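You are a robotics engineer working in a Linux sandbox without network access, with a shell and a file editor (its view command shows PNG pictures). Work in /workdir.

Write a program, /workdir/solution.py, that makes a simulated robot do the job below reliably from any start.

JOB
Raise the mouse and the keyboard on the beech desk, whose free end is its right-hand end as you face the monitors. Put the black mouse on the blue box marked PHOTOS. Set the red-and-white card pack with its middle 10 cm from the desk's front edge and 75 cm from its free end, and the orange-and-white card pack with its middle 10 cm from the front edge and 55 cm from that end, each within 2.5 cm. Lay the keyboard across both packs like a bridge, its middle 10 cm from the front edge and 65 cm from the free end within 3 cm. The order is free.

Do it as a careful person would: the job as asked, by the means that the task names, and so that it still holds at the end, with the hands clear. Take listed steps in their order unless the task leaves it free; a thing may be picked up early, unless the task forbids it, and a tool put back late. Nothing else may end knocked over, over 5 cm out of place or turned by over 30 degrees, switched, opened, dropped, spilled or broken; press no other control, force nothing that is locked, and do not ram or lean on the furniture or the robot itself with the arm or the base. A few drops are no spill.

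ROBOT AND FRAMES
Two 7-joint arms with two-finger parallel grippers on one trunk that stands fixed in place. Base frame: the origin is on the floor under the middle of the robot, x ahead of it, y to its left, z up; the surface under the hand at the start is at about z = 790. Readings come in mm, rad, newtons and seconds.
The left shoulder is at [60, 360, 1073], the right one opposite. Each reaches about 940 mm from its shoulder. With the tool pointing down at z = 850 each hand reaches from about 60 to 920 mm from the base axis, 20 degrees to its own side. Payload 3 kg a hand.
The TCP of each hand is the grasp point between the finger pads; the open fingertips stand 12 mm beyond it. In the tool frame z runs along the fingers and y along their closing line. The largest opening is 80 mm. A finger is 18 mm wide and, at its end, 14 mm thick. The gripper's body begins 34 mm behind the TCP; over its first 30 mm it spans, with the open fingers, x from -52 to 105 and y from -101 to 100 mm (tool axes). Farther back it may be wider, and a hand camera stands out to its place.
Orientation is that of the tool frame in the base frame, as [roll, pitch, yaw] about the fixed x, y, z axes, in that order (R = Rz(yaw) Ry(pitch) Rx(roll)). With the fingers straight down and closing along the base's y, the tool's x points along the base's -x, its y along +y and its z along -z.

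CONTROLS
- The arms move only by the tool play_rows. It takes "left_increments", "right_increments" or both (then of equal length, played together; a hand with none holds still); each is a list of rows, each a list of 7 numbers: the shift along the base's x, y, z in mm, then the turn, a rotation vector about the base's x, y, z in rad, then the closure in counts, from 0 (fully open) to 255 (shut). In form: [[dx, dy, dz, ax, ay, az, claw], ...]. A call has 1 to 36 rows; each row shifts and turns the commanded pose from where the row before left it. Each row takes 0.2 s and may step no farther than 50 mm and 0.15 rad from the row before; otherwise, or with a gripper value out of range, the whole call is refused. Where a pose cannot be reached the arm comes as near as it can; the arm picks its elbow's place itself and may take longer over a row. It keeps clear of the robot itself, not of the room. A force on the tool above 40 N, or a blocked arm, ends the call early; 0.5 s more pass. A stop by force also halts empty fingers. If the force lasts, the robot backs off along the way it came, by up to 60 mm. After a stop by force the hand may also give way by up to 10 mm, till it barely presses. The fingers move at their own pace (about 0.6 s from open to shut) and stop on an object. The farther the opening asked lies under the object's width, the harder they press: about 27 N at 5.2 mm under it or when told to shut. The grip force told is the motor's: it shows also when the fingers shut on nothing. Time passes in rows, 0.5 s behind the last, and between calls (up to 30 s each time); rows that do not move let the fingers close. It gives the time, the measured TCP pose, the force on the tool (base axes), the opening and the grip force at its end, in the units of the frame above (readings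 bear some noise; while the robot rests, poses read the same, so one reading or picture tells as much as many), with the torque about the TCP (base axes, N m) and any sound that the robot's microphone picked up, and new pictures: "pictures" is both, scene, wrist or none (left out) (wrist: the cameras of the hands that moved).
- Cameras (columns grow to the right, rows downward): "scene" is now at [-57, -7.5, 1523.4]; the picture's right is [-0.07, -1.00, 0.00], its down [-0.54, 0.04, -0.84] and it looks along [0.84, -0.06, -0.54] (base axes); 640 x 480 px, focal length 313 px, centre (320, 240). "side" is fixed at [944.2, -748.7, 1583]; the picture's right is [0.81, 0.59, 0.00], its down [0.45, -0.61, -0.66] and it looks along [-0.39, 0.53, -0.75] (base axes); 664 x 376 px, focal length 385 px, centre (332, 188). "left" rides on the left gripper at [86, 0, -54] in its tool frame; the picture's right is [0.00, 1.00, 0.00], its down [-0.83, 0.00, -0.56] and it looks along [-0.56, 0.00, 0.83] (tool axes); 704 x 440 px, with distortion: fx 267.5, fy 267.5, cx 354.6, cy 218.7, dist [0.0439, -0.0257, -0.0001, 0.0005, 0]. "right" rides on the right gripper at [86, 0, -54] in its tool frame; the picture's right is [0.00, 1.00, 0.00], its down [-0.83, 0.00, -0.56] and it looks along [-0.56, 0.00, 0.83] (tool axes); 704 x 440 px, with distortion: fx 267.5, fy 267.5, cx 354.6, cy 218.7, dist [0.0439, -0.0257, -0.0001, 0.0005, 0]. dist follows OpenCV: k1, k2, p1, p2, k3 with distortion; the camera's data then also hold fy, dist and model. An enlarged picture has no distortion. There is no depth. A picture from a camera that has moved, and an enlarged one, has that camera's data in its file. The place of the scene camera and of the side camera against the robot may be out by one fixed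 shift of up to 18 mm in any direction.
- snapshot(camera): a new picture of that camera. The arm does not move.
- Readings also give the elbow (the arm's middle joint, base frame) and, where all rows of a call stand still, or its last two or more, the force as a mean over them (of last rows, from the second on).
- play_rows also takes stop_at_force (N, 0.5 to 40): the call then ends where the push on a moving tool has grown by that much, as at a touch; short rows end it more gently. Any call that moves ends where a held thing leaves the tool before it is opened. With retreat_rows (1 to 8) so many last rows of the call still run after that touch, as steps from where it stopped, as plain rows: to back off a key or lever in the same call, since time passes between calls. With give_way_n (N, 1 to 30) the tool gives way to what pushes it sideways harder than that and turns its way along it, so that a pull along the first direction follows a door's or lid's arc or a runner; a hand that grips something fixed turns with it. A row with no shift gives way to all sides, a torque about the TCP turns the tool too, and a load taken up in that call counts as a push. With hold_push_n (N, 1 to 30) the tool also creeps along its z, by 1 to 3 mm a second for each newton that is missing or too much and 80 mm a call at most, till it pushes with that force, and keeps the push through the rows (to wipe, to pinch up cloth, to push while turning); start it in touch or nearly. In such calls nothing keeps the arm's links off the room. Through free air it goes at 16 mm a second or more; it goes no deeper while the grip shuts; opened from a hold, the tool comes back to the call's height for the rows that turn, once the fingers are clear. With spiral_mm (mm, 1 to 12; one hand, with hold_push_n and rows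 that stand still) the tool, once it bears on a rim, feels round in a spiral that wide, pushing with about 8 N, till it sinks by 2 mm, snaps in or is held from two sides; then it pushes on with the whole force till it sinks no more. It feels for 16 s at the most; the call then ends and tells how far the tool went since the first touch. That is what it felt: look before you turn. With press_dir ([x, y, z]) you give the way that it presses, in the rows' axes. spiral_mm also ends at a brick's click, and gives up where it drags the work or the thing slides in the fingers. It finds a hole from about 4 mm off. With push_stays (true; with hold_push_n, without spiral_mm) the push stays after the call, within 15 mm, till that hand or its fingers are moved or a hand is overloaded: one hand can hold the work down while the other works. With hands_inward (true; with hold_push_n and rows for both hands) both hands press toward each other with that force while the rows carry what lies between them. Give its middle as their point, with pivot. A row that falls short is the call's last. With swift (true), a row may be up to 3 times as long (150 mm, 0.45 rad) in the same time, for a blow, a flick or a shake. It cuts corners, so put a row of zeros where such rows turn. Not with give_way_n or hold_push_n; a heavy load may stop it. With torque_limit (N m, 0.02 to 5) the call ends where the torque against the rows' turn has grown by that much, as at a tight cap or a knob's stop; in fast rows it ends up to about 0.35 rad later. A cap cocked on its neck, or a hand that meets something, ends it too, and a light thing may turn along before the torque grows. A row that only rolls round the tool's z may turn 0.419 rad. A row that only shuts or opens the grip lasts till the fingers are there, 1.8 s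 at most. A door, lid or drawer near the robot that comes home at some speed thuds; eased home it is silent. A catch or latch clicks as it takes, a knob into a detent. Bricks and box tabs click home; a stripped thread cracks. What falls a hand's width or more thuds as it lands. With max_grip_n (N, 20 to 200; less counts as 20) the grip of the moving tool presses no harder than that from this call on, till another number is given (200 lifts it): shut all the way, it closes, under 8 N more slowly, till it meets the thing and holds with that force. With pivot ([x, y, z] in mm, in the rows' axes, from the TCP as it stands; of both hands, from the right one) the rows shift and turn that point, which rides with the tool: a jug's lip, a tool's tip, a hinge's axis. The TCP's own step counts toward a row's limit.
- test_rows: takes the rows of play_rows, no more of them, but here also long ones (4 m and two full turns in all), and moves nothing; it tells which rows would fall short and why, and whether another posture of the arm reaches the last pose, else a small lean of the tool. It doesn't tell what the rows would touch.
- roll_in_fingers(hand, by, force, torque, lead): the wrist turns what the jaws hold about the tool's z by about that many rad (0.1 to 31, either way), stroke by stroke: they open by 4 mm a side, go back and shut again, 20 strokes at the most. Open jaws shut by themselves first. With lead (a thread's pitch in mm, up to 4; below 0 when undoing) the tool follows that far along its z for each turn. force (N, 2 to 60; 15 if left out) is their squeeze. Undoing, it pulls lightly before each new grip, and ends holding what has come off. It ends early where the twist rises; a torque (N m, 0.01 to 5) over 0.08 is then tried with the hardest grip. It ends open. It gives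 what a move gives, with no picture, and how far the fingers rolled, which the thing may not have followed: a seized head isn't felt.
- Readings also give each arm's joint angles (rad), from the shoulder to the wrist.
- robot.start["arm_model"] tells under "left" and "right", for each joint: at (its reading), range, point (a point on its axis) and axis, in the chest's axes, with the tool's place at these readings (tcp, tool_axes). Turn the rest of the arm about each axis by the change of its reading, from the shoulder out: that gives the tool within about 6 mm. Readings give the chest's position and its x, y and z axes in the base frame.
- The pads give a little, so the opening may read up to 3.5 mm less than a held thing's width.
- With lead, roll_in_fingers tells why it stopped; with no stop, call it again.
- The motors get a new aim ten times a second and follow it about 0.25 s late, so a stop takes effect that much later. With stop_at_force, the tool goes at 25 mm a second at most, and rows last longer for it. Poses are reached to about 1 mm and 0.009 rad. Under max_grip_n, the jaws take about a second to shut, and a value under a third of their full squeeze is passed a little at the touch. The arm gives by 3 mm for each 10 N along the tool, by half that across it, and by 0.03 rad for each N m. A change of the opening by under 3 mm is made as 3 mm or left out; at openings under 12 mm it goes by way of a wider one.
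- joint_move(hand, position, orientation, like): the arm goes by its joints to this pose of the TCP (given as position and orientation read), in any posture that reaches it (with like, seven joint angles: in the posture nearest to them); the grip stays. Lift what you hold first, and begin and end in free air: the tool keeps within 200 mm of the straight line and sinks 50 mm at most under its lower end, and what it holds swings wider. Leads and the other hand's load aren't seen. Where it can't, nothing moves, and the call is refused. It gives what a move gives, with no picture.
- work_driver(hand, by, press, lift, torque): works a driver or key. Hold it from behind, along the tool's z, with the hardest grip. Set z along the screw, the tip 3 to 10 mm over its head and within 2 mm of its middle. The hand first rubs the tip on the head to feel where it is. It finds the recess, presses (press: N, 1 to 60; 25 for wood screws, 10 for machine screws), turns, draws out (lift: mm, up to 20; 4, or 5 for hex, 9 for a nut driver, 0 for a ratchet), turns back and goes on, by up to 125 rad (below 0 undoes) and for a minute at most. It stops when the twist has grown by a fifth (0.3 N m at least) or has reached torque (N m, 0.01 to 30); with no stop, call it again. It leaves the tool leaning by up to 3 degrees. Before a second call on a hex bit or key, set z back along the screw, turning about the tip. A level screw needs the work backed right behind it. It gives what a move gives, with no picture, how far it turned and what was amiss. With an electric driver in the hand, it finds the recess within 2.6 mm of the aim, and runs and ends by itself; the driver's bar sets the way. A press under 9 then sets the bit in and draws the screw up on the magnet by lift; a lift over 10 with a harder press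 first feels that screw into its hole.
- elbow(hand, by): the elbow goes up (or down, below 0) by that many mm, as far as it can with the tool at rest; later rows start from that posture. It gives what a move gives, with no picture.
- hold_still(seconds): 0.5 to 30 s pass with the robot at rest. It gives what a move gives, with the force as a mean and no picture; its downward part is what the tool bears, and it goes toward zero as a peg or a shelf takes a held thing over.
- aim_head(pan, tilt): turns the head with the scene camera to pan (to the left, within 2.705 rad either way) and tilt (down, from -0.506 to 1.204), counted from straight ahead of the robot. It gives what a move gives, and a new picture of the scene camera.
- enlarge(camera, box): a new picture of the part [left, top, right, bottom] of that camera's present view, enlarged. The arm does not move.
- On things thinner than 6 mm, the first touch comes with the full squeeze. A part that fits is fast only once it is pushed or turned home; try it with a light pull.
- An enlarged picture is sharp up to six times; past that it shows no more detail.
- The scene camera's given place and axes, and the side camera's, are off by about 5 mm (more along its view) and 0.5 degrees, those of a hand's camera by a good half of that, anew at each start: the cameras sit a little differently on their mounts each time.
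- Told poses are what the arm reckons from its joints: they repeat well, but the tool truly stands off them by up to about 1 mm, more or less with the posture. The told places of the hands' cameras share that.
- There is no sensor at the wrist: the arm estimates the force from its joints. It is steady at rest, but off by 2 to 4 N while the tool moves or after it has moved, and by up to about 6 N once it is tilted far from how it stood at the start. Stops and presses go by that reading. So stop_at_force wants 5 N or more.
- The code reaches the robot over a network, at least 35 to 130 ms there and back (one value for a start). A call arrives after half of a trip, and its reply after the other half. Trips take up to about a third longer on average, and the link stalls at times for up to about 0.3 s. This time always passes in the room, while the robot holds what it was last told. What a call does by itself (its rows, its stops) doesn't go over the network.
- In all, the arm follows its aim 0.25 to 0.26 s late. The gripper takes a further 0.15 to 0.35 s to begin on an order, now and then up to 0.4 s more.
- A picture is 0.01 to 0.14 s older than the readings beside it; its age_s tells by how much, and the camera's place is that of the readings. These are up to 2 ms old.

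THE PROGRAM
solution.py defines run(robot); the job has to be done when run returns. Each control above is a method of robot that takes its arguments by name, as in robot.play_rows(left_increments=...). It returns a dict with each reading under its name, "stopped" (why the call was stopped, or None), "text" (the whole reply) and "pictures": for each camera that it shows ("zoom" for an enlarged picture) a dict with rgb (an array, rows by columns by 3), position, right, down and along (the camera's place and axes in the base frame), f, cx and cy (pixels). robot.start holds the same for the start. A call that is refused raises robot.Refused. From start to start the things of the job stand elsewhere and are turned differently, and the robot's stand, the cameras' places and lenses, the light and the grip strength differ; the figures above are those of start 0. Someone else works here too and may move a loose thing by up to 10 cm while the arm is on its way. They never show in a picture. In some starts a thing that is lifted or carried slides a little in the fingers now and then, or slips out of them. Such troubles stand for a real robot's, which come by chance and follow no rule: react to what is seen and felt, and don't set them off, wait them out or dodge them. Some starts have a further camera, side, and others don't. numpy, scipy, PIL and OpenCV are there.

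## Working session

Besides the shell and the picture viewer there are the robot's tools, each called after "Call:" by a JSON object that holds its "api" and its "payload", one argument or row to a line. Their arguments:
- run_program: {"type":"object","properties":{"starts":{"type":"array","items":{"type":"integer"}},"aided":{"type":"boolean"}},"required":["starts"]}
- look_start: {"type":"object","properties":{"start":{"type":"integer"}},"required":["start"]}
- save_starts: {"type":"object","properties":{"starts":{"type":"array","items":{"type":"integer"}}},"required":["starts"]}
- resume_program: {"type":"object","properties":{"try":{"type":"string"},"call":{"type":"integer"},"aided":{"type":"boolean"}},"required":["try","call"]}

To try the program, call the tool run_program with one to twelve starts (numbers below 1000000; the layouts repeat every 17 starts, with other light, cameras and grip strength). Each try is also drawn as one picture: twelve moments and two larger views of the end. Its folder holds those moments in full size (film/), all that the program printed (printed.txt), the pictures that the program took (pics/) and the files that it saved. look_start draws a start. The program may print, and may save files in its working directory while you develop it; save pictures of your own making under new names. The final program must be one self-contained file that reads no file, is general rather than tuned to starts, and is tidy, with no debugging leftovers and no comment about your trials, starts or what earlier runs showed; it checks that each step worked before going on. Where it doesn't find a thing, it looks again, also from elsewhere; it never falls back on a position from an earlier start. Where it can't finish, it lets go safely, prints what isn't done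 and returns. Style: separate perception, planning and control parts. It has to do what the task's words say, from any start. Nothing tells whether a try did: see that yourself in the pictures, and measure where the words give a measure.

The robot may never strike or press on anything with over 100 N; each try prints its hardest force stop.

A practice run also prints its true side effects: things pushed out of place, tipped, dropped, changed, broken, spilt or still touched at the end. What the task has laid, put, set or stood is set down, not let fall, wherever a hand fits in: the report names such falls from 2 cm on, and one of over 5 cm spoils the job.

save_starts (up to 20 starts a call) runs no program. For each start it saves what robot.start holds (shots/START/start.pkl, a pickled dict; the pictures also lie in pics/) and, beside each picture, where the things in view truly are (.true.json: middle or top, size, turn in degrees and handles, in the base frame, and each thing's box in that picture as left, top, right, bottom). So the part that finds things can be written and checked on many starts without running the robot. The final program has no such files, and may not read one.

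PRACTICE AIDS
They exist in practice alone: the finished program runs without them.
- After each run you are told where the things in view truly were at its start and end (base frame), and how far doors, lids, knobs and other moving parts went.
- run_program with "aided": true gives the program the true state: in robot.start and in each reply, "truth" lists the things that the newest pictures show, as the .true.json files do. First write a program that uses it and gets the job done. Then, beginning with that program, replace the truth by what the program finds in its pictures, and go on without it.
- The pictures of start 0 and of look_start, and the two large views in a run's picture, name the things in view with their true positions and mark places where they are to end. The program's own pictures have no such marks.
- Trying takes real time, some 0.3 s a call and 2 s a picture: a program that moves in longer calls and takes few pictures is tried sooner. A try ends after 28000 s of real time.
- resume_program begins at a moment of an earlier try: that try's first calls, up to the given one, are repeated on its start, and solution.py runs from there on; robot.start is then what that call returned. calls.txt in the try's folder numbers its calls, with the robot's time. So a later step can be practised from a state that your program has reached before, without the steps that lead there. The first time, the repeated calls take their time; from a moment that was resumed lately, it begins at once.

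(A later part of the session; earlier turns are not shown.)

Call:
{"api": "run_program", "payload": {
  "starts": [340,341,342,343,344,345,346,347,348]
}}

```text
start 340: the program ran to its end; ended at 120 s after 53 calls; force stops 0; side effects: none; picture: runs/025_start340/film.png
truly, at the start (base frame, mm): computer mouse middle [858.0, -234.0, 810.0], turned 87.0 degrees; photo box middle [653.0, -513.0, 810.0], turned 115.0 degrees; flash card pack middle [651.0, 331.0, 801.0], turned 0.0 degrees; beech desk top [910.0, 220.0, 790.0], turned -90.0 degrees; flash card pack middle [650.0, -210.0, 801.0], turned 0.0 degrees; keyboard middle [820.0, 40.0, 803.0], turned -90.0 degrees; keyboard minus key middle [786.0, -135.0, 820.0], slid to -0.0 (shut 0.0, open 2.0); keyboard plus key middle [786.0, -95.0, 820.0], slid to -0.0 (shut 0.0, open 2.0); keyboard right key middle [814.0, -135.0, 820.0], slid to -0.0 (shut 0.0, open 2.0); audio lead middle [826.0, -301.0, 792.0]; keyboard left key middle [814.0, -95.0, 820.0], slid to -0.0 (shut 0.0, open 2.0); keyboard space key middle [777.0, 130.0, 818.0], slid to -0.0 (shut 0.0, open 2.0); keyboard down key middle [842.0, -135.0, 820.0], slid to -0.0 (shut 0.0, open 2.0); keyboard key x middle [803.0, 195.0, 818.0], slid to -0.0 (shut 0.0, open 2.0); keyboard key y middle [803.0, 214.0, 817.0], slid to -0.0 (shut 0.0, open 2.0); keyboard key c middle [803.0, 175.0, 818.0], slid to -0.0 (shut 0.0, open 2.0)
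truly, at the end (base frame, mm): computer mouse middle [652.0, -515.0, 850.0], turned -156.0 degrees; photo box middle [653.0, -513.0, 810.0], turned 115.0 degrees; flash card pack middle [659.0, 143.0, 801.0], turned 0.0 degrees; beech desk top [910.0, 220.0, 790.0], turned -90.0 degrees; flash card pack middle [659.0, -60.0, 801.0], turned 0.0 degrees; keyboard middle [658.0, 39.0, 823.0], turned -90.0 degrees; keyboard key y middle [641.0, 213.0, 839.0], slid to -0.0 (shut 0.0, open 2.0); keyboard key a middle [663.0, 220.0, 839.0], slid to -0.0 (shut 0.0, open 2.0); keyboard key q middle [686.0, 227.0, 839.0], slid to -0.0 (shut 0.0, open 2.0); keyboard key x middle [641.0, 193.0, 839.0], slid to -0.0 (shut 0.0, open 2.0); keyboard key s middle [663.0, 200.0, 839.0], slid to -0.0 (shut 0.0, open 2.0); keyboard key w middle [686.0, 207.0, 839.0], slid to -0.0 (shut 0.0, open 2.0); keyboard key one middle [708.0, 234.0, 839.0], slid to -0.0 (shut 0.0, open 2.0); keyboard key d middle [663.0, 181.0, 839.0], slid to -0.0 (shut 0.0, open 2.0); keyboard key c middle [641.0, 174.0, 839.0], slid to -0.0 (shut 0.0, open 2.0); keyboard key two middle [708.0, 214.0, 839.0], slid to -0.0 (shut 0.0, open 2.0)
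truly, parts that move: keyboard minus key slides from 0 (shut) to 2 (open) mm: -0 at the start, -0 to -0 on the way, -0 at the end; keyboard plus key slides from 0 (shut) to 2 (open) mm: -0 at the start, -0 to -0 on the way, -0 at the end; keyboard right key slides from 0 (shut) to 2 (open) mm: -0 at the start, -0 to -0 on the way, -0 at the end; keyboard left key slides from 0 (shut) to 2 (open) mm: -0 at the start, -0 to -0 on the way, -0 at the end; keyboard space key slides from 0 (shut) to 2 (open) mm: -0 at the start, -0 to -0 on the way, -0 at the end; keyboard down key slides from 0 (shut) to 2 (open) mm: -0 at the start, -0 to -0 on the way, -0 at the end; keyboard key x slides from 0 (shut) to 2 (open) mm: -0 at the start, -0 to -0 on the way, -0 at the end; keyboard key y slides from 0 (shut) to 2 (open) mm: -0 at the start, -0 to -0 on the way, -0 at the end
Done: the mouse and the keyboard are raised.

start 341: the program ran to its end; ended at 137 s after 61 calls; force stops 0; side effects: none; picture: runs/025_start341/film.png
truly, at the start (base frame, mm): computer mouse middle [830.0, -285.0, 810.0], turned -100.0 degrees; photo box middle [613.0, -362.0, 810.0], turned -178.0 degrees; flash card pack middle [620.0, 290.0, 801.0], turned 0.0 degrees; beech desk top [860.0, 170.0, 790.0], turned -90.0 degrees; flash card pack middle [600.0, -260.0, 801.0], turned 0.0 degrees; keyboard middle [770.0, -10.0, 803.0], turned -90.0 degrees; keyboard space key middle [727.0, 80.0, 818.0], slid to -0.0 (shut 0.0, open 2.0); keyboard key x middle [753.0, 145.0, 818.0], slid to -0.0 (shut 0.0, open 2.0); keyboard key c middle [753.0, 125.0, 818.0], slid to -0.0 (shut 0.0, open 2.0); keyboard key y middle [753.0, 164.0, 817.0], slid to -0.0 (shut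 0.0, open 2.0); keyboard key v middle [753.0, 106.0, 818.0], slid to -0.0 (shut 0.0, open 2.0); keyboard key b middle [753.0, 86.0, 818.0], slid to -0.0 (shut 0.0, open 2.0); keyboard key n middle [753.0, 67.0, 818.0], slid to -0.0 (shut 0.0, open 2.0); keyboard key s middle [775.0, 152.0, 817.0], slid to -0.0 (shut 0.0, open 2.0); keyboard key d middle [775.0, 132.0, 818.0], slid to -0.0 (shut 0.0, open 2.0); keyboard key m middle [753.0, 47.0, 818.0], slid to -0.0 (shut 0.0, open 2.0)
truly, at the end (base frame, mm): computer mouse middle [611.0, -365.0, 850.0], turned -89.0 degrees; photo box middle [613.0, -362.0, 810.0], turned -178.0 degrees; flash card pack middle [612.0, 92.0, 801.0], turned 1.0 degrees; beech desk top [860.0, 170.0, 790.0], turned -90.0 degrees; flash card pack middle [613.0, -108.0, 801.0], turned 0.0 degrees; keyboard middle [610.0, -9.0, 823.0], turned -90.0 degrees; keyboard key y middle [593.0, 165.0, 839.0], slid to -0.0 (shut 0.0, open 2.0); keyboard key a middle [615.0, 172.0, 839.0], slid to -0.0 (shut 0.0, open 2.0); keyboard key q middle [638.0, 179.0, 839.0], slid to -0.0 (shut 0.0, open 2.0); keyboard key x middle [593.0, 146.0, 839.0], slid to -0.0 (shut 0.0, open 2.0); keyboard key s middle [615.0, 153.0, 839.0], slid to -0.0 (shut 0.0, open 2.0); keyboard key w middle [638.0, 160.0, 839.0], slid to -0.0 (shut 0.0, open 2.0); keyboard key one middle [660.0, 186.0, 839.0], slid to -0.0 (shut 0.0, open 2.0); keyboard key d middle [615.0, 133.0, 839.0], slid to -0.0 (shut 0.0, open 2.0); keyboard key c middle [593.0, 126.0, 839.0], slid to -0.0 (shut 0.0, open 2.0); keyboard key two middle [660.0, 166.0, 839.0], slid to -0.0 (shut 0.0, open 2.0)
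truly, parts that move: keyboard space key slides from 0 (shut) to 2 (open) mm: -0 at the start, -0 to -0 on the way, -0 at the end; keyboard key x slides from 0 (shut) to 2 (open) mm: -0 at the start, -0 to -0 on the way, -0 at the end; keyboard key c slides from 0 (shut) to 2 (open) mm: -0 at the start, -0 to -0 on the way, -0 at the end; keyboard key y slides from 0 (shut) to 2 (open) mm: -0 at the start, -0 to -0 on the way, -0 at the end; keyboard key v slides from 0 (shut) to 2 (open) mm: -0 at the start, -0 to -0 on the way, -0 at the end; keyboard key b slides from 0 (shut) to 2 (open) mm: -0 at the start, -0 to -0 on the way, -0 at the end; keyboard key n slides from 0 (shut) to 2 (open) mm: -0 at the start, -0 to -0 on the way, -0 at the end; keyboard key s slides from 0 (shut) to 2 (open) mm: -0 at the start, -0 to -0 on the way, -0 at the end
Done: the mouse and the keyboard are raised.

start 342: the program ran to its end; ended at 146 s after 64 calls; force stops 0; side effects: none; picture: runs/025_start342/film.png
truly, at the start (base frame, mm): computer mouse middle [880.0, -285.0, 810.0], turned -100.0 degrees; photo box middle [647.0, -450.0, 810.0], turned -92.0 degrees; flash card pack middle [680.0, 304.0, 801.0], turned 0.0 degrees; beech desk top [910.0, 170.0, 790.0], turned -90.0 degrees; flash card pack middle [655.0, -241.0, 801.0], turned 0.0 degrees; keyboard middle [820.0, -10.0, 803.0], turned -90.0 degrees; keyboard minus key middle [786.0, -185.0, 820.0], slid to -0.0 (shut 0.0, open 2.0); audio lead middle [826.0, -351.0, 792.0]; keyboard right key middle [814.0, -185.0, 820.0], slid to -0.0 (shut 0.0, open 2.0); keyboard plus key middle [786.0, -145.0, 820.0], slid to -0.0 (shut 0.0, open 2.0); keyboard left key middle [814.0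, -145.0, 820.0], slid to -0.0 (shut 0.0, open 2.0); keyboard down key middle [842.0, -185.0, 820.0], slid to -0.0 (shut 0.0, open 2.0); keyboard space key middle [777.0, 80.0, 818.0], slid to -0.0 (shut 0.0, open 2.0); keyboard key y middle [803.0, 164.0, 817.0], slid to -0.0 (shut 0.0, open 2.0); keyboard key x middle [803.0, 145.0, 818.0], slid to -0.0 (shut 0.0, open 2.0); keyboard up key middle [842.0, -145.0, 820.0], slid to -0.0 (shut 0.0, open 2.0)
truly, at the end (base frame, mm): computer mouse middle [646.0, -453.0, 850.0], turned 0.0 degrees; photo box middle [647.0, -450.0, 810.0], turned -92.0 degrees; flash card pack middle [663.0, 96.0, 801.0], turned 0.0 degrees; beech desk top [910.0, 170.0, 790.0], turned -90.0 degrees; flash card pack middle [661.0, -110.0, 801.0], turned 0.0 degrees; keyboard middle [660.0, -11.0, 823.0], turned -90.0 degrees; keyboard key y middle [644.0, 163.0, 839.0], slid to -0.0 (shut 0.0, open 2.0); keyboard key a middle [667.0, 170.0, 839.0], slid to -0.0 (shut 0.0, open 2.0); keyboard key q middle [689.0, 177.0, 839.0], slid to -0.0 (shut 0.0, open 2.0); keyboard key x middle [644.0, 144.0, 839.0], slid to -0.0 (shut 0.0, open 2.0); keyboard key s middle [666.0, 151.0, 839.0], slid to -0.0 (shut 0.0, open 2.0); keyboard key w middle [689.0, 157.0, 839.0], slid to -0.0 (shut 0.0, open 2.0); keyboard key one middle [712.0, 184.0, 839.0], slid to -0.0 (shut 0.0, open 2.0); keyboard key d middle [666.0, 131.0, 839.0], slid to -0.0 (shut 0.0, open 2.0); keyboard key c middle [644.0, 124.0, 839.0], slid to -0.0 (shut 0.0, open 2.0); keyboard key two middle [712.0, 164.0, 839.0], slid to -0.0 (shut 0.0, open 2.0)
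truly, parts that move: keyboard minus key slides from 0 (shut) to 2 (open) mm: -0 at the start, -0 to -0 on the way, -0 at the end; keyboard right key slides from 0 (shut) to 2 (open) mm: -0 at the start, -0 to -0 on the way, -0 at the end; keyboard plus key slides from 0 (shut) to 2 (open) mm: -0 at the start, -0 to -0 on the way, -0 at the end; keyboard left key slides from 0 (shut) to 2 (open) mm: -0 at the start, -0 to -0 on the way, -0 at the end; keyboard down key slides from 0 (shut) to 2 (open) mm: -0 at the start, -0 to -0 on the way, -0 at the end; keyboard space key slides from 0 (shut) to 2 (open) mm: -0 at the start, -0 to -0 on the way, -0 at the end; keyboard key y slides from 0 (shut) to 2 (open) mm: -0 at the start, -0 to -0 on the way, -0 at the end; keyboard key x slides from 0 (shut) to 2 (open) mm: -0 at the start, -0 to -0 on the way, -0 at the end
Done: the mouse and the keyboard are raised.

start 343: the program ran to its end; ended at 110 s after 45 calls; force stops 0; side effects: none; picture: runs/025_start343/film.png
truly, at the start (base frame, mm): computer mouse middle [830.0, -185.0, 810.0], turned -100.0 degrees; photo box middle [654.0, -344.0, 810.0], turned -49.0 degrees; flash card pack middle [620.0, 390.0, 801.0], turned 0.0 degrees; beech desk top [860.0, 270.0, 790.0], turned -90.0 degrees; flash card pack middle [635.0, -158.0, 801.0], turned 0.0 degrees; keyboard middle [770.0, 90.0, 803.0], turned -90.0 degrees; keyboard minus key middle [736.0, -85.0, 820.0], slid to -0.0 (shut 0.0, open 2.0); keyboard space key middle [727.0, 180.0, 818.0], slid to -0.0 (shut 0.0, open 2.0); keyboard right key middle [764.0, -85.0, 820.0], slid to -0.0 (shut 0.0, open 2.0); audio lead middle [776.0, -251.0, 792.0]; keyboard key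 y middle [753.0, 264.0, 817.0], slid to -0.0 (shut 0.0, open 2.0); keyboard key x middle [753.0, 245.0, 818.0], slid to -0.0 (shut 0.0, open 2.0); keyboard key c middle [753.0, 225.0, 818.0], slid to -0.0 (shut 0.0, open 2.0); keyboard plus key middle [736.0, -45.0, 820.0], slid to -0.0 (shut 0.0, open 2.0); keyboard key v middle [753.0, 206.0, 818.0], slid to -0.0 (shut 0.0, open 2.0); keyboard key b middle [753.0, 186.0, 818.0], slid to -0.0 (shut 0.0, open 2.0)
truly, at the end (base frame, mm): computer mouse middle [651.0, -342.0, 850.0], turned -142.0 degrees; photo box middle [654.0, -344.0, 810.0], turned -49.0 degrees; flash card pack middle [611.0, 194.0, 801.0], turned -1.0 degrees; beech desk top [860.0, 270.0, 790.0], turned -90.0 degrees; flash card pack middle [609.0, -10.0, 801.0], turned 0.0 degrees; keyboard middle [611.0, 89.0, 823.0], turned -90.0 degrees; keyboard key y middle [594.0, 263.0, 839.0], slid to -0.0 (shut 0.0, open 2.0); keyboard key a middle [616.0, 270.0, 839.0], slid to -0.0 (shut 0.0, open 2.0); keyboard key q middle [639.0, 277.0, 839.0], slid to -0.0 (shut 0.0, open 2.0); keyboard key x middle [594.0, 244.0, 839.0], slid to -0.0 (shut 0.0, open 2.0); keyboard key s middle [616.0, 251.0, 839.0], slid to -0.0 (shut 0.0, open 2.0); keyboard key w middle [639.0, 257.0, 839.0], slid to -0.0 (shut 0.0, open 2.0); keyboard key one middle [662.0, 284.0, 839.0], slid to -0.0 (shut 0.0, open 2.0); keyboard key d middle [616.0, 231.0, 839.0], slid to -0.0 (shut 0.0, open 2.0); keyboard key c middle [594.0, 224.0, 839.0], slid to -0.0 (shut 0.0, open 2.0); keyboard key two middle [661.0, 264.0, 839.0], slid to -0.0 (shut 0.0, open 2.0)
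truly, parts that move: keyboard minus key slides from 0 (shut) to 2 (open) mm: -0 at the start, -0 to -0 on the way, -0 at the end; keyboard space key slides from 0 (shut) to 2 (open) mm: -0 at the start, -0 to -0 on the way, -0 at the end; keyboard right key slides from 0 (shut) to 2 (open) mm: -0 at the start, -0 to -0 on the way, -0 at the end; keyboard key y slides from 0 (shut) to 2 (open) mm: -0 at the start, -0 to -0 on the way, -0 at the end; keyboard key x slides from 0 (shut) to 2 (open) mm: -0 at the start, -0 to -0 on the way, -0 at the end; keyboard key c slides from 0 (shut) to 2 (open) mm: -0 at the start, -0 to -0 on the way, -0 at the end; keyboard plus key slides from 0 (shut) to 2 (open) mm: -0 at the start, -0 to -0 on the way, -0 at the end; keyboard key v slides from 0 (shut) to 2 (open) mm: -0 at the start, -0 to -0 on the way, -0 at the end
Done: the mouse and the keyboard are raised.

start 344: the program ran to its end; ended at 125 s after 47 calls; force stops 0; side effects: none; picture: runs/025_start344/film.png
truly, at the start (base frame, mm): computer mouse middle [830.0, -285.0, 810.0], turned -100.0 degrees; photo box middle [653.0, -572.0, 810.0], turned -87.0 degrees; flash card pack middle [629.0, 309.0, 801.0], turned 0.0 degrees; beech desk top [860.0, 170.0, 790.0], turned -90.0 degrees; flash card pack middle [616.0, -274.0, 801.0], turned 0.0 degrees; keyboard middle [770.0, -10.0, 803.0], turned -90.0 degrees; keyboard key y middle [753.0, 164.0, 817.0], slid to -0.0 (shut 0.0, open 2.0); keyboard key x middle [753.0, 145.0, 818.0], slid to -0.0 (shut 0.0, open 2.0); keyboard space key middle [727.0, 80.0, 818.0], slid to -0.0 (shut 0.0, open 2.0); keyboard key c middle [753.0, 125.0, 818.0], slid to -0.0 (shut 0.0,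 open 2.0); keyboard key v middle [753.0, 106.0, 818.0], slid to -0.0 (shut 0.0, open 2.0); keyboard key a middle [775.0, 171.0, 817.0], slid to -0.0 (shut 0.0, open 2.0); keyboard key b middle [753.0, 86.0, 818.0], slid to -0.0 (shut 0.0, open 2.0); keyboard key s middle [775.0, 152.0, 817.0], slid to -0.0 (shut 0.0, open 2.0); keyboard key d middle [775.0, 132.0, 818.0], slid to -0.0 (shut 0.0, open 2.0); keyboard key f middle [775.0, 113.0, 818.0], slid to -0.0 (shut 0.0, open 2.0)
truly, at the end (base frame, mm): computer mouse middle [656.0, -575.0, 850.0], turned 2.0 degrees; photo box middle [653.0, -572.0, 810.0], turned -87.0 degrees; flash card pack middle [609.0, 90.0, 801.0], turned 0.0 degrees; beech desk top [860.0, 170.0, 790.0], turned -90.0 degrees; flash card pack middle [610.0, -113.0, 801.0], turned 0.0 degrees; keyboard middle [608.0, -10.0, 823.0], turned -90.0 degrees; keyboard key y middle [592.0, 164.0, 839.0], slid to -0.0 (shut 0.0, open 2.0); keyboard key a middle [614.0, 171.0, 839.0], slid to -0.0 (shut 0.0, open 2.0); keyboard key q middle [637.0, 178.0, 839.0], slid to -0.0 (shut 0.0, open 2.0); keyboard key x middle [592.0, 145.0, 839.0], slid to -0.0 (shut 0.0, open 2.0); keyboard key s middle [614.0, 152.0, 839.0], slid to -0.0 (shut 0.0, open 2.0); keyboard key w middle [637.0, 158.0, 839.0], slid to -0.0 (shut 0.0, open 2.0); keyboard key one middle [659.0, 185.0, 839.0], slid to -0.0 (shut 0.0, open 2.0); keyboard key d middle [614.0, 132.0, 839.0], slid to -0.0 (shut 0.0, open 2.0); keyboard key c middle [591.0, 125.0, 839.0], slid to -0.0 (shut 0.0, open 2.0); keyboard key two middle [659.0, 165.0, 839.0], slid to -0.0 (shut 0.0, open 2.0)
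truly, parts that move: keyboard key y slides from 0 (shut) to 2 (open) mm: -0 at the start, -0 to -0 on the way, -0 at the end; keyboard key x slides from 0 (shut) to 2 (open) mm: -0 at the start, -0 to -0 on the way, -0 at the end; keyboard space key slides from 0 (shut) to 2 (open) mm: -0 at the start, -0 to -0 on the way, -0 at the end; keyboard key c slides from 0 (shut) to 2 (open) mm: -0 at the start, -0 to -0 on the way, -0 at the end; keyboard key v slides from 0 (shut) to 2 (open) mm: -0 at the start, -0 to -0 on the way, -0 at the end; keyboard key a slides from 0 (shut) to 2 (open) mm: -0 at the start, -0 to -0 on the way, -0 at the end; keyboard key b slides from 0 (shut) to 2 (open) mm: -0 at the start, -0 to -0 on the way, -0 at the end; keyboard key s slides from 0 (shut) to 2 (open) mm: -0 at the start, -0 to -0 on the way, -0 at the end
Done: the mouse and the keyboard are raised.

start 345: the program ran to its end; ended at 140 s after 57 calls; force stops 0; side effects: none; picture: runs/025_start345/film.png
truly, at the start (base frame, mm): computer mouse middle [830.0, -185.0, 810.0], turned -100.0 degrees; photo box middle [562.0, -275.0, 810.0], turned -164.0 degrees; flash card pack middle [608.0, 388.0, 801.0], turned 0.0 degrees; beech desk top [860.0, 270.0, 790.0], turned -90.0 degrees; flash card pack middle [622.0, -140.0, 801.0], turned 0.0 degrees; keyboard middle [770.0, 90.0, 803.0], turned -90.0 degrees; keyboard space key middle [727.0, 180.0, 818.0], slid to -0.0 (shut 0.0, open 2.0); keyboard minus key middle [736.0, -85.0, 820.0], slid to -0.0 (shut 0.0, open 2.0); keyboard key x middle [753.0, 245.0, 818.0], slid to -0.0 (shut 0.0, open 2.0); keyboard key y middle [753.0, 264.0, 817.0], slid to -0.0 (shut 0.0, open 2.0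); keyboard key c middle [753.0, 225.0, 818.0], slid to -0.0 (shut 0.0, open 2.0); keyboard key v middle [753.0, 206.0, 818.0], slid to -0.0 (shut 0.0, open 2.0); keyboard key b middle [753.0, 186.0, 818.0], slid to -0.0 (shut 0.0, open 2.0); keyboard right key middle [764.0, -85.0, 820.0], slid to -0.0 (shut 0.0, open 2.0); keyboard plus key middle [736.0, -45.0, 820.0], slid to -0.0 (shut 0.0, open 2.0); keyboard key n middle [753.0, 167.0, 818.0], slid to -0.0 (shut 0.0, open 2.0)
truly, at the end (base frame, mm): computer mouse middle [558.0, -275.0, 850.0], turned -75.0 degrees; photo box middle [562.0, -275.0, 810.0], turned -164.0 degrees; flash card pack middle [611.0, 194.0, 801.0], turned 0.0 degrees; beech desk top [860.0, 270.0, 790.0], turned -90.0 degrees; flash card pack middle [610.0, -9.0, 801.0], turned 0.0 degrees; keyboard middle [608.0, 91.0, 823.0], turned -90.0 degrees; keyboard key y middle [592.0, 265.0, 839.0], slid to -0.0 (shut 0.0, open 2.0); keyboard key a middle [614.0, 272.0, 839.0], slid to -0.0 (shut 0.0, open 2.0); keyboard key q middle [637.0, 279.0, 839.0], slid to -0.0 (shut 0.0, open 2.0); keyboard key x middle [592.0, 246.0, 839.0], slid to -0.0 (shut 0.0, open 2.0); keyboard key s middle [614.0, 253.0, 839.0], slid to -0.0 (shut 0.0, open 2.0); keyboard key w middle [637.0, 260.0, 839.0], slid to -0.0 (shut 0.0, open 2.0); keyboard key one middle [659.0, 286.0, 839.0], slid to -0.0 (shut 0.0, open 2.0); keyboard key d middle [614.0, 233.0, 839.0], slid to -0.0 (shut 0.0, open 2.0); keyboard key c middle [591.0, 226.0, 839.0], slid to -0.0 (shut 0.0, open 2.0); keyboard key two middle [659.0, 266.0, 839.0], slid to -0.0 (shut 0.0, open 2.0)
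truly, parts that move: keyboard space key slides from 0 (shut) to 2 (open) mm: -0 at the start, -0 to -0 on the way, -0 at the end; keyboard minus key slides from 0 (shut) to 2 (open) mm: -0 at the start, -0 to -0 on the way, -0 at the end; keyboard key x slides from 0 (shut) to 2 (open) mm: -0 at the start, -0 to -0 on the way, -0 at the end; keyboard key y slides from 0 (shut) to 2 (open) mm: -0 at the start, -0 to -0 on the way, -0 at the end; keyboard key c slides from 0 (shut) to 2 (open) mm: -0 at the start, -0 to -0 on the way, -0 at the end; keyboard key v slides from 0 (shut) to 2 (open) mm: -0 at the start, -0 to -0 on the way, -0 at the end; keyboard key b slides from 0 (shut) to 2 (open) mm: -0 at the start, -0 to -0 on the way, -0 at the end; keyboard right key slides from 0 (shut) to 2 (open) mm: -0 at the start, -0 to -0 on the way, -0 at the end
Done: the mouse and the keyboard are raised.

start 346: the program ran to its end; ended at 113 s after 47 calls; force stops 0; side effects: none; picture: runs/025_start346/film.png
truly, at the start (base frame, mm): computer mouse middle [830.0, -185.0, 810.0], turned -100.0 degrees; photo box middle [632.0, -397.0, 810.0], turned -111.0 degrees; flash card pack middle [620.0, 390.0, 801.0], turned 0.0 degrees; beech desk top [860.0, 270.0, 790.0], turned -90.0 degrees; flash card pack middle [585.0, -152.0, 801.0], turned 0.0 degrees; keyboard middle [770.0, 90.0, 803.0], turned -90.0 degrees; keyboard space key middle [727.0, 180.0, 818.0], slid to -0.0 (shut 0.0, open 2.0); keyboard key y middle [753.0, 264.0, 817.0], slid to -0.0 (shut 0.0, open 2.0); keyboard key x middle [753.0, 245.0, 818.0], slid to -0.0 (shut 0.0, open 2.0); keyboard key c middle [753.0, 225.0, 818.0], slid to -0.0 (shut 0.0, open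 2.0); keyboard key v middle [753.0, 206.0, 818.0], slid to -0.0 (shut 0.0, open 2.0); keyboard key b middle [753.0, 186.0, 818.0], slid to -0.0 (shut 0.0, open 2.0); keyboard key a middle [775.0, 271.0, 817.0], slid to -0.0 (shut 0.0, open 2.0); keyboard key s middle [775.0, 252.0, 817.0], slid to -0.0 (shut 0.0, open 2.0); keyboard key n middle [753.0, 167.0, 818.0], slid to -0.0 (shut 0.0, open 2.0); keyboard key d middle [775.0, 232.0, 818.0], slid to -0.0 (shut 0.0, open 2.0)
truly, at the end (base frame, mm): computer mouse middle [629.0, -398.0, 850.0], turned -22.0 degrees; photo box middle [632.0, -397.0, 810.0], turned -111.0 degrees; flash card pack middle [608.0, 192.0, 801.0], turned 0.0 degrees; beech desk top [860.0, 270.0, 790.0], turned -90.0 degrees; flash card pack middle [609.0, -8.0, 801.0], turned 0.0 degrees; keyboard middle [607.0, 93.0, 823.0], turned -91.0 degrees; keyboard key y middle [593.0, 267.0, 839.0], slid to -0.0 (shut 0.0, open 2.0); keyboard key a middle [615.0, 273.0, 839.0], slid to -0.0 (shut 0.0, open 2.0); keyboard key q middle [638.0, 280.0, 839.0], slid to -0.0 (shut 0.0, open 2.0); keyboard key x middle [592.0, 247.0, 839.0], slid to -0.0 (shut 0.0, open 2.0); keyboard key s middle [615.0, 254.0, 839.0], slid to -0.0 (shut 0.0, open 2.0); keyboard key w middle [637.0, 261.0, 839.0], slid to -0.0 (shut 0.0, open 2.0); keyboard key one middle [660.0, 287.0, 839.0], slid to -0.0 (shut 0.0, open 2.0); keyboard key d middle [614.0, 234.0, 839.0], slid to -0.0 (shut 0.0, open 2.0); keyboard key c middle [592.0, 228.0, 839.0], slid to -0.0 (shut 0.0, open 2.0); keyboard key two middle [660.0, 267.0, 839.0], slid to -0.0 (shut 0.0, open 2.0)
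truly, parts that move: keyboard space key slides from 0 (shut) to 2 (open) mm: -0 at the start, -0 to -0 on the way, -0 at the end; keyboard key y slides from 0 (shut) to 2 (open) mm: -0 at the start, -0 to -0 on the way, -0 at the end; keyboard key x slides from 0 (shut) to 2 (open) mm: -0 at the start, -0 to -0 on the way, -0 at the end; keyboard key c slides from 0 (shut) to 2 (open) mm: -0 at the start, -0 to -0 on the way, -0 at the end; keyboard key v slides from 0 (shut) to 2 (open) mm: -0 at the start, -0 to -0 on the way, -0 at the end; keyboard key b slides from 0 (shut) to 2 (open) mm: -0 at the start, -0 to -0 on the way, -0 at the end; keyboard key a slides from 0 (shut) to 2 (open) mm: -0 at the start, -0 to -0 on the way, -0 at the end; keyboard key s slides from 0 (shut) to 2 (open) mm: -0 at the start, -0 to -0 on the way, -0 at the end
Done: the mouse and the keyboard are raised.

start 347: the program ran to its end; ended at 126 s after 53 calls; force stops 0; side effects: none; picture: runs/025_start347/film.png
truly, at the start (base frame, mm): computer mouse middle [880.0, -285.0, 810.0], turned -100.0 degrees; photo box middle [612.0, -432.0, 810.0], turned 90.0 degrees; flash card pack middle [656.0, 292.0, 801.0], turned 0.0 degrees; beech desk top [910.0, 170.0, 790.0], turned -90.0 degrees; flash card pack middle [634.0, -256.0, 801.0], turned 0.0 degrees; keyboard middle [820.0, -10.0, 803.0], turned -90.0 degrees; keyboard space key middle [777.0, 80.0, 818.0], slid to -0.0 (shut 0.0, open 2.0); keyboard key y middle [803.0, 164.0, 817.0], slid to -0.0 (shut 0.0, open 2.0); keyboard key x middle [803.0, 145.0, 818.0], slid to -0.0 (shut 0.0, open 2.0); keyboard key c middle [803.0, 125.0, 818.0], slid to -0.0 (shut 0.0, open 2.0); keyboard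 key v middle [803.0, 106.0, 818.0], slid to -0.0 (shut 0.0, open 2.0); keyboard key b middle [803.0, 86.0, 818.0], slid to -0.0 (shut 0.0, open 2.0); keyboard key n middle [803.0, 67.0, 818.0], slid to -0.0 (shut 0.0, open 2.0); keyboard key s middle [825.0, 152.0, 817.0], slid to -0.0 (shut 0.0, open 2.0); keyboard key a middle [825.0, 171.0, 817.0], slid to -0.0 (shut 0.0, open 2.0); keyboard key d middle [825.0, 132.0, 818.0], slid to -0.0 (shut 0.0, open 2.0)
truly, at the end (base frame, mm): computer mouse middle [607.0, -430.0, 850.0], turned 1.0 degrees; photo box middle [612.0, -432.0, 810.0], turned 90.0 degrees; flash card pack middle [659.0, 89.0, 801.0], turned -1.0 degrees; beech desk top [910.0, 170.0, 790.0], turned -90.0 degrees; flash card pack middle [656.0, -114.0, 801.0], turned 0.0 degrees; keyboard middle [658.0, -15.0, 823.0], turned -90.0 degrees; keyboard key y middle [640.0, 159.0, 839.0], slid to -0.0 (shut 0.0, open 2.0); keyboard key a middle [663.0, 166.0, 839.0], slid to -0.0 (shut 0.0, open 2.0); keyboard key q middle [685.0, 173.0, 839.0], slid to -0.0 (shut 0.0, open 2.0); keyboard key x middle [640.0, 139.0, 839.0], slid to -0.0 (shut 0.0, open 2.0); keyboard key s middle [663.0, 146.0, 839.0], slid to -0.0 (shut 0.0, open 2.0); keyboard key w middle [685.0, 153.0, 839.0], slid to -0.0 (shut 0.0, open 2.0); keyboard key one middle [708.0, 180.0, 839.0], slid to -0.0 (shut 0.0, open 2.0); keyboard key d middle [663.0, 127.0, 839.0], slid to -0.0 (shut 0.0, open 2.0); keyboard key c middle [640.0, 120.0, 839.0], slid to -0.0 (shut 0.0, open 2.0); keyboard key two middle [708.0, 160.0, 839.0], slid to -0.0 (shut 0.0, open 2.0)
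truly, parts that move: keyboard space key slides from 0 (shut) to 2 (open) mm: -0 at the start, -0 to -0 on the way, -0 at the end; keyboard key y slides from 0 (shut) to 2 (open) mm: -0 at the start, -0 to -0 on the way, -0 at the end; keyboard key x slides from 0 (shut) to 2 (open) mm: -0 at the start, -0 to -0 on the way, -0 at the end; keyboard key c slides from 0 (shut) to 2 (open) mm: -0 at the start, -0 to -0 on the way, -0 at the end; keyboard key v slides from 0 (shut) to 2 (open) mm: -0 at the start, -0 to -0 on the way, -0 at the end; keyboard key b slides from 0 (shut) to 2 (open) mm: -0 at the start, -0 to -0 on the way, -0 at the end; keyboard key n slides from 0 (shut) to 2 (open) mm: -0 at the start, -0 to -0 on the way, -0 at the end; keyboard key s slides from 0 (shut) to 2 (open) mm: -0 at the start, -0 to -0 on the way, -0 at the end
Done: the mouse and the keyboard are raised.

start 348: the program ran to its end; ended at 115 s after 45 calls; force stops 0; side effects: none; picture: runs/025_start348/film.png
truly, at the start (base frame, mm): computer mouse middle [830.0, -285.0, 810.0], turned -100.0 degrees; photo box middle [652.0, -428.0, 810.0], turned -104.0 degrees; flash card pack middle [610.0, 309.0, 801.0], turned 0.0 degrees; beech desk top [860.0, 170.0, 790.0], turned -90.0 degrees; flash card pack middle [639.0, -247.0, 801.0], turned 0.0 degrees; keyboard middle [770.0, -10.0, 803.0], turned -90.0 degrees; keyboard key y middle [753.0, 164.0, 817.0], slid to -0.0 (shut 0.0, open 2.0); keyboard key x middle [753.0, 145.0, 818.0], slid to -0.0 (shut 0.0, open 2.0); keyboard space key middle [727.0, 80.0, 818.0], slid to -0.0 (shut 0.0, open 2.0); keyboard key c middle [753.0, 125.0, 818.0], slid to -0.0 (shut 0.0, open 2.0);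 keyboard key v middle [753.0, 106.0, 818.0], slid to -0.0 (shut 0.0, open 2.0); keyboard key a middle [775.0, 171.0, 817.0], slid to -0.0 (shut 0.0, open 2.0); keyboard key b middle [753.0, 86.0, 818.0], slid to -0.0 (shut 0.0, open 2.0); keyboard key s middle [775.0, 152.0, 817.0], slid to -0.0 (shut 0.0, open 2.0); keyboard key d middle [775.0, 132.0, 818.0], slid to -0.0 (shut 0.0, open 2.0); keyboard key f middle [775.0, 113.0, 818.0], slid to -0.0 (shut 0.0, open 2.0)
truly, at the end (base frame, mm): computer mouse middle [651.0, -432.0, 850.0], turned -15.0 degrees; photo box middle [652.0, -428.0, 810.0], turned -104.0 degrees; flash card pack middle [610.0, 93.0, 801.0], turned 0.0 degrees; beech desk top [860.0, 170.0, 790.0], turned -90.0 degrees; flash card pack middle [610.0, -107.0, 801.0], turned 0.0 degrees; keyboard middle [610.0, -8.0, 823.0], turned -91.0 degrees; keyboard key y middle [594.0, 166.0, 839.0], slid to -0.0 (shut 0.0, open 2.0); keyboard key a middle [617.0, 173.0, 839.0], slid to -0.0 (shut 0.0, open 2.0); keyboard key q middle [639.0, 180.0, 839.0], slid to -0.0 (shut 0.0, open 2.0); keyboard key x middle [594.0, 147.0, 839.0], slid to -0.0 (shut 0.0, open 2.0); keyboard key s middle [616.0, 153.0, 839.0], slid to -0.0 (shut 0.0, open 2.0); keyboard key w middle [639.0, 160.0, 839.0], slid to -0.0 (shut 0.0, open 2.0); keyboard key one middle [662.0, 187.0, 839.0], slid to -0.0 (shut 0.0, open 2.0); keyboard key d middle [616.0, 134.0, 839.0], slid to -0.0 (shut 0.0, open 2.0); keyboard key c middle [594.0, 127.0, 839.0], slid to -0.0 (shut 0.0, open 2.0); keyboard key two middle [662.0, 167.0, 839.0], slid to -0.0 (shut 0.0, open 2.0)
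truly, parts that move: keyboard key y slides from 0 (shut) to 2 (open) mm: -0 at the start, -0 to -0 on the way, -0 at the end; keyboard key x slides from 0 (shut) to 2 (open) mm: -0 at the start, -0 to -0 on the way, -0 at the end; keyboard space key slides from 0 (shut) to 2 (open) mm: -0 at the start, -0 to -0 on the way, -0 at the end; keyboard key c slides from 0 (shut) to 2 (open) mm: -0 at the start, -0 to -0 on the way, -0 at the end; keyboard key v slides from 0 (shut) to 2 (open) mm: -0 at the start, -0 to -0 on the way, -0 at the end; keyboard key a slides from 0 (shut) to 2 (open) mm: -0 at the start, -0 to -0 on the way, -0 at the end; keyboard key b slides from 0 (shut) to 2 (open) mm: -0 at the start, -0 to -0 on the way, -0 at the end; keyboard key s slides from 0 (shut) to 2 (open) mm: -0 at the start, -0 to -0 on the way, -0 at the end
Done: the mouse and the keyboard are raised.
```

```bash
cd /workdir && cmp solution.py dev/final_v2.py && echo same && wc -l solution.py && ls runs | tail -20
```

```text
same
1172 solution.py
021_start31337
021_start314159
021_start654321
021_start70011
021_start999983
022_start219
022_start70011
023_start219
024_start204
024_start219
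024_start220
025_start340
025_start341
025_start342
025_start343
025_start344
025_start345
025_start346
025_start347
025_start348
```

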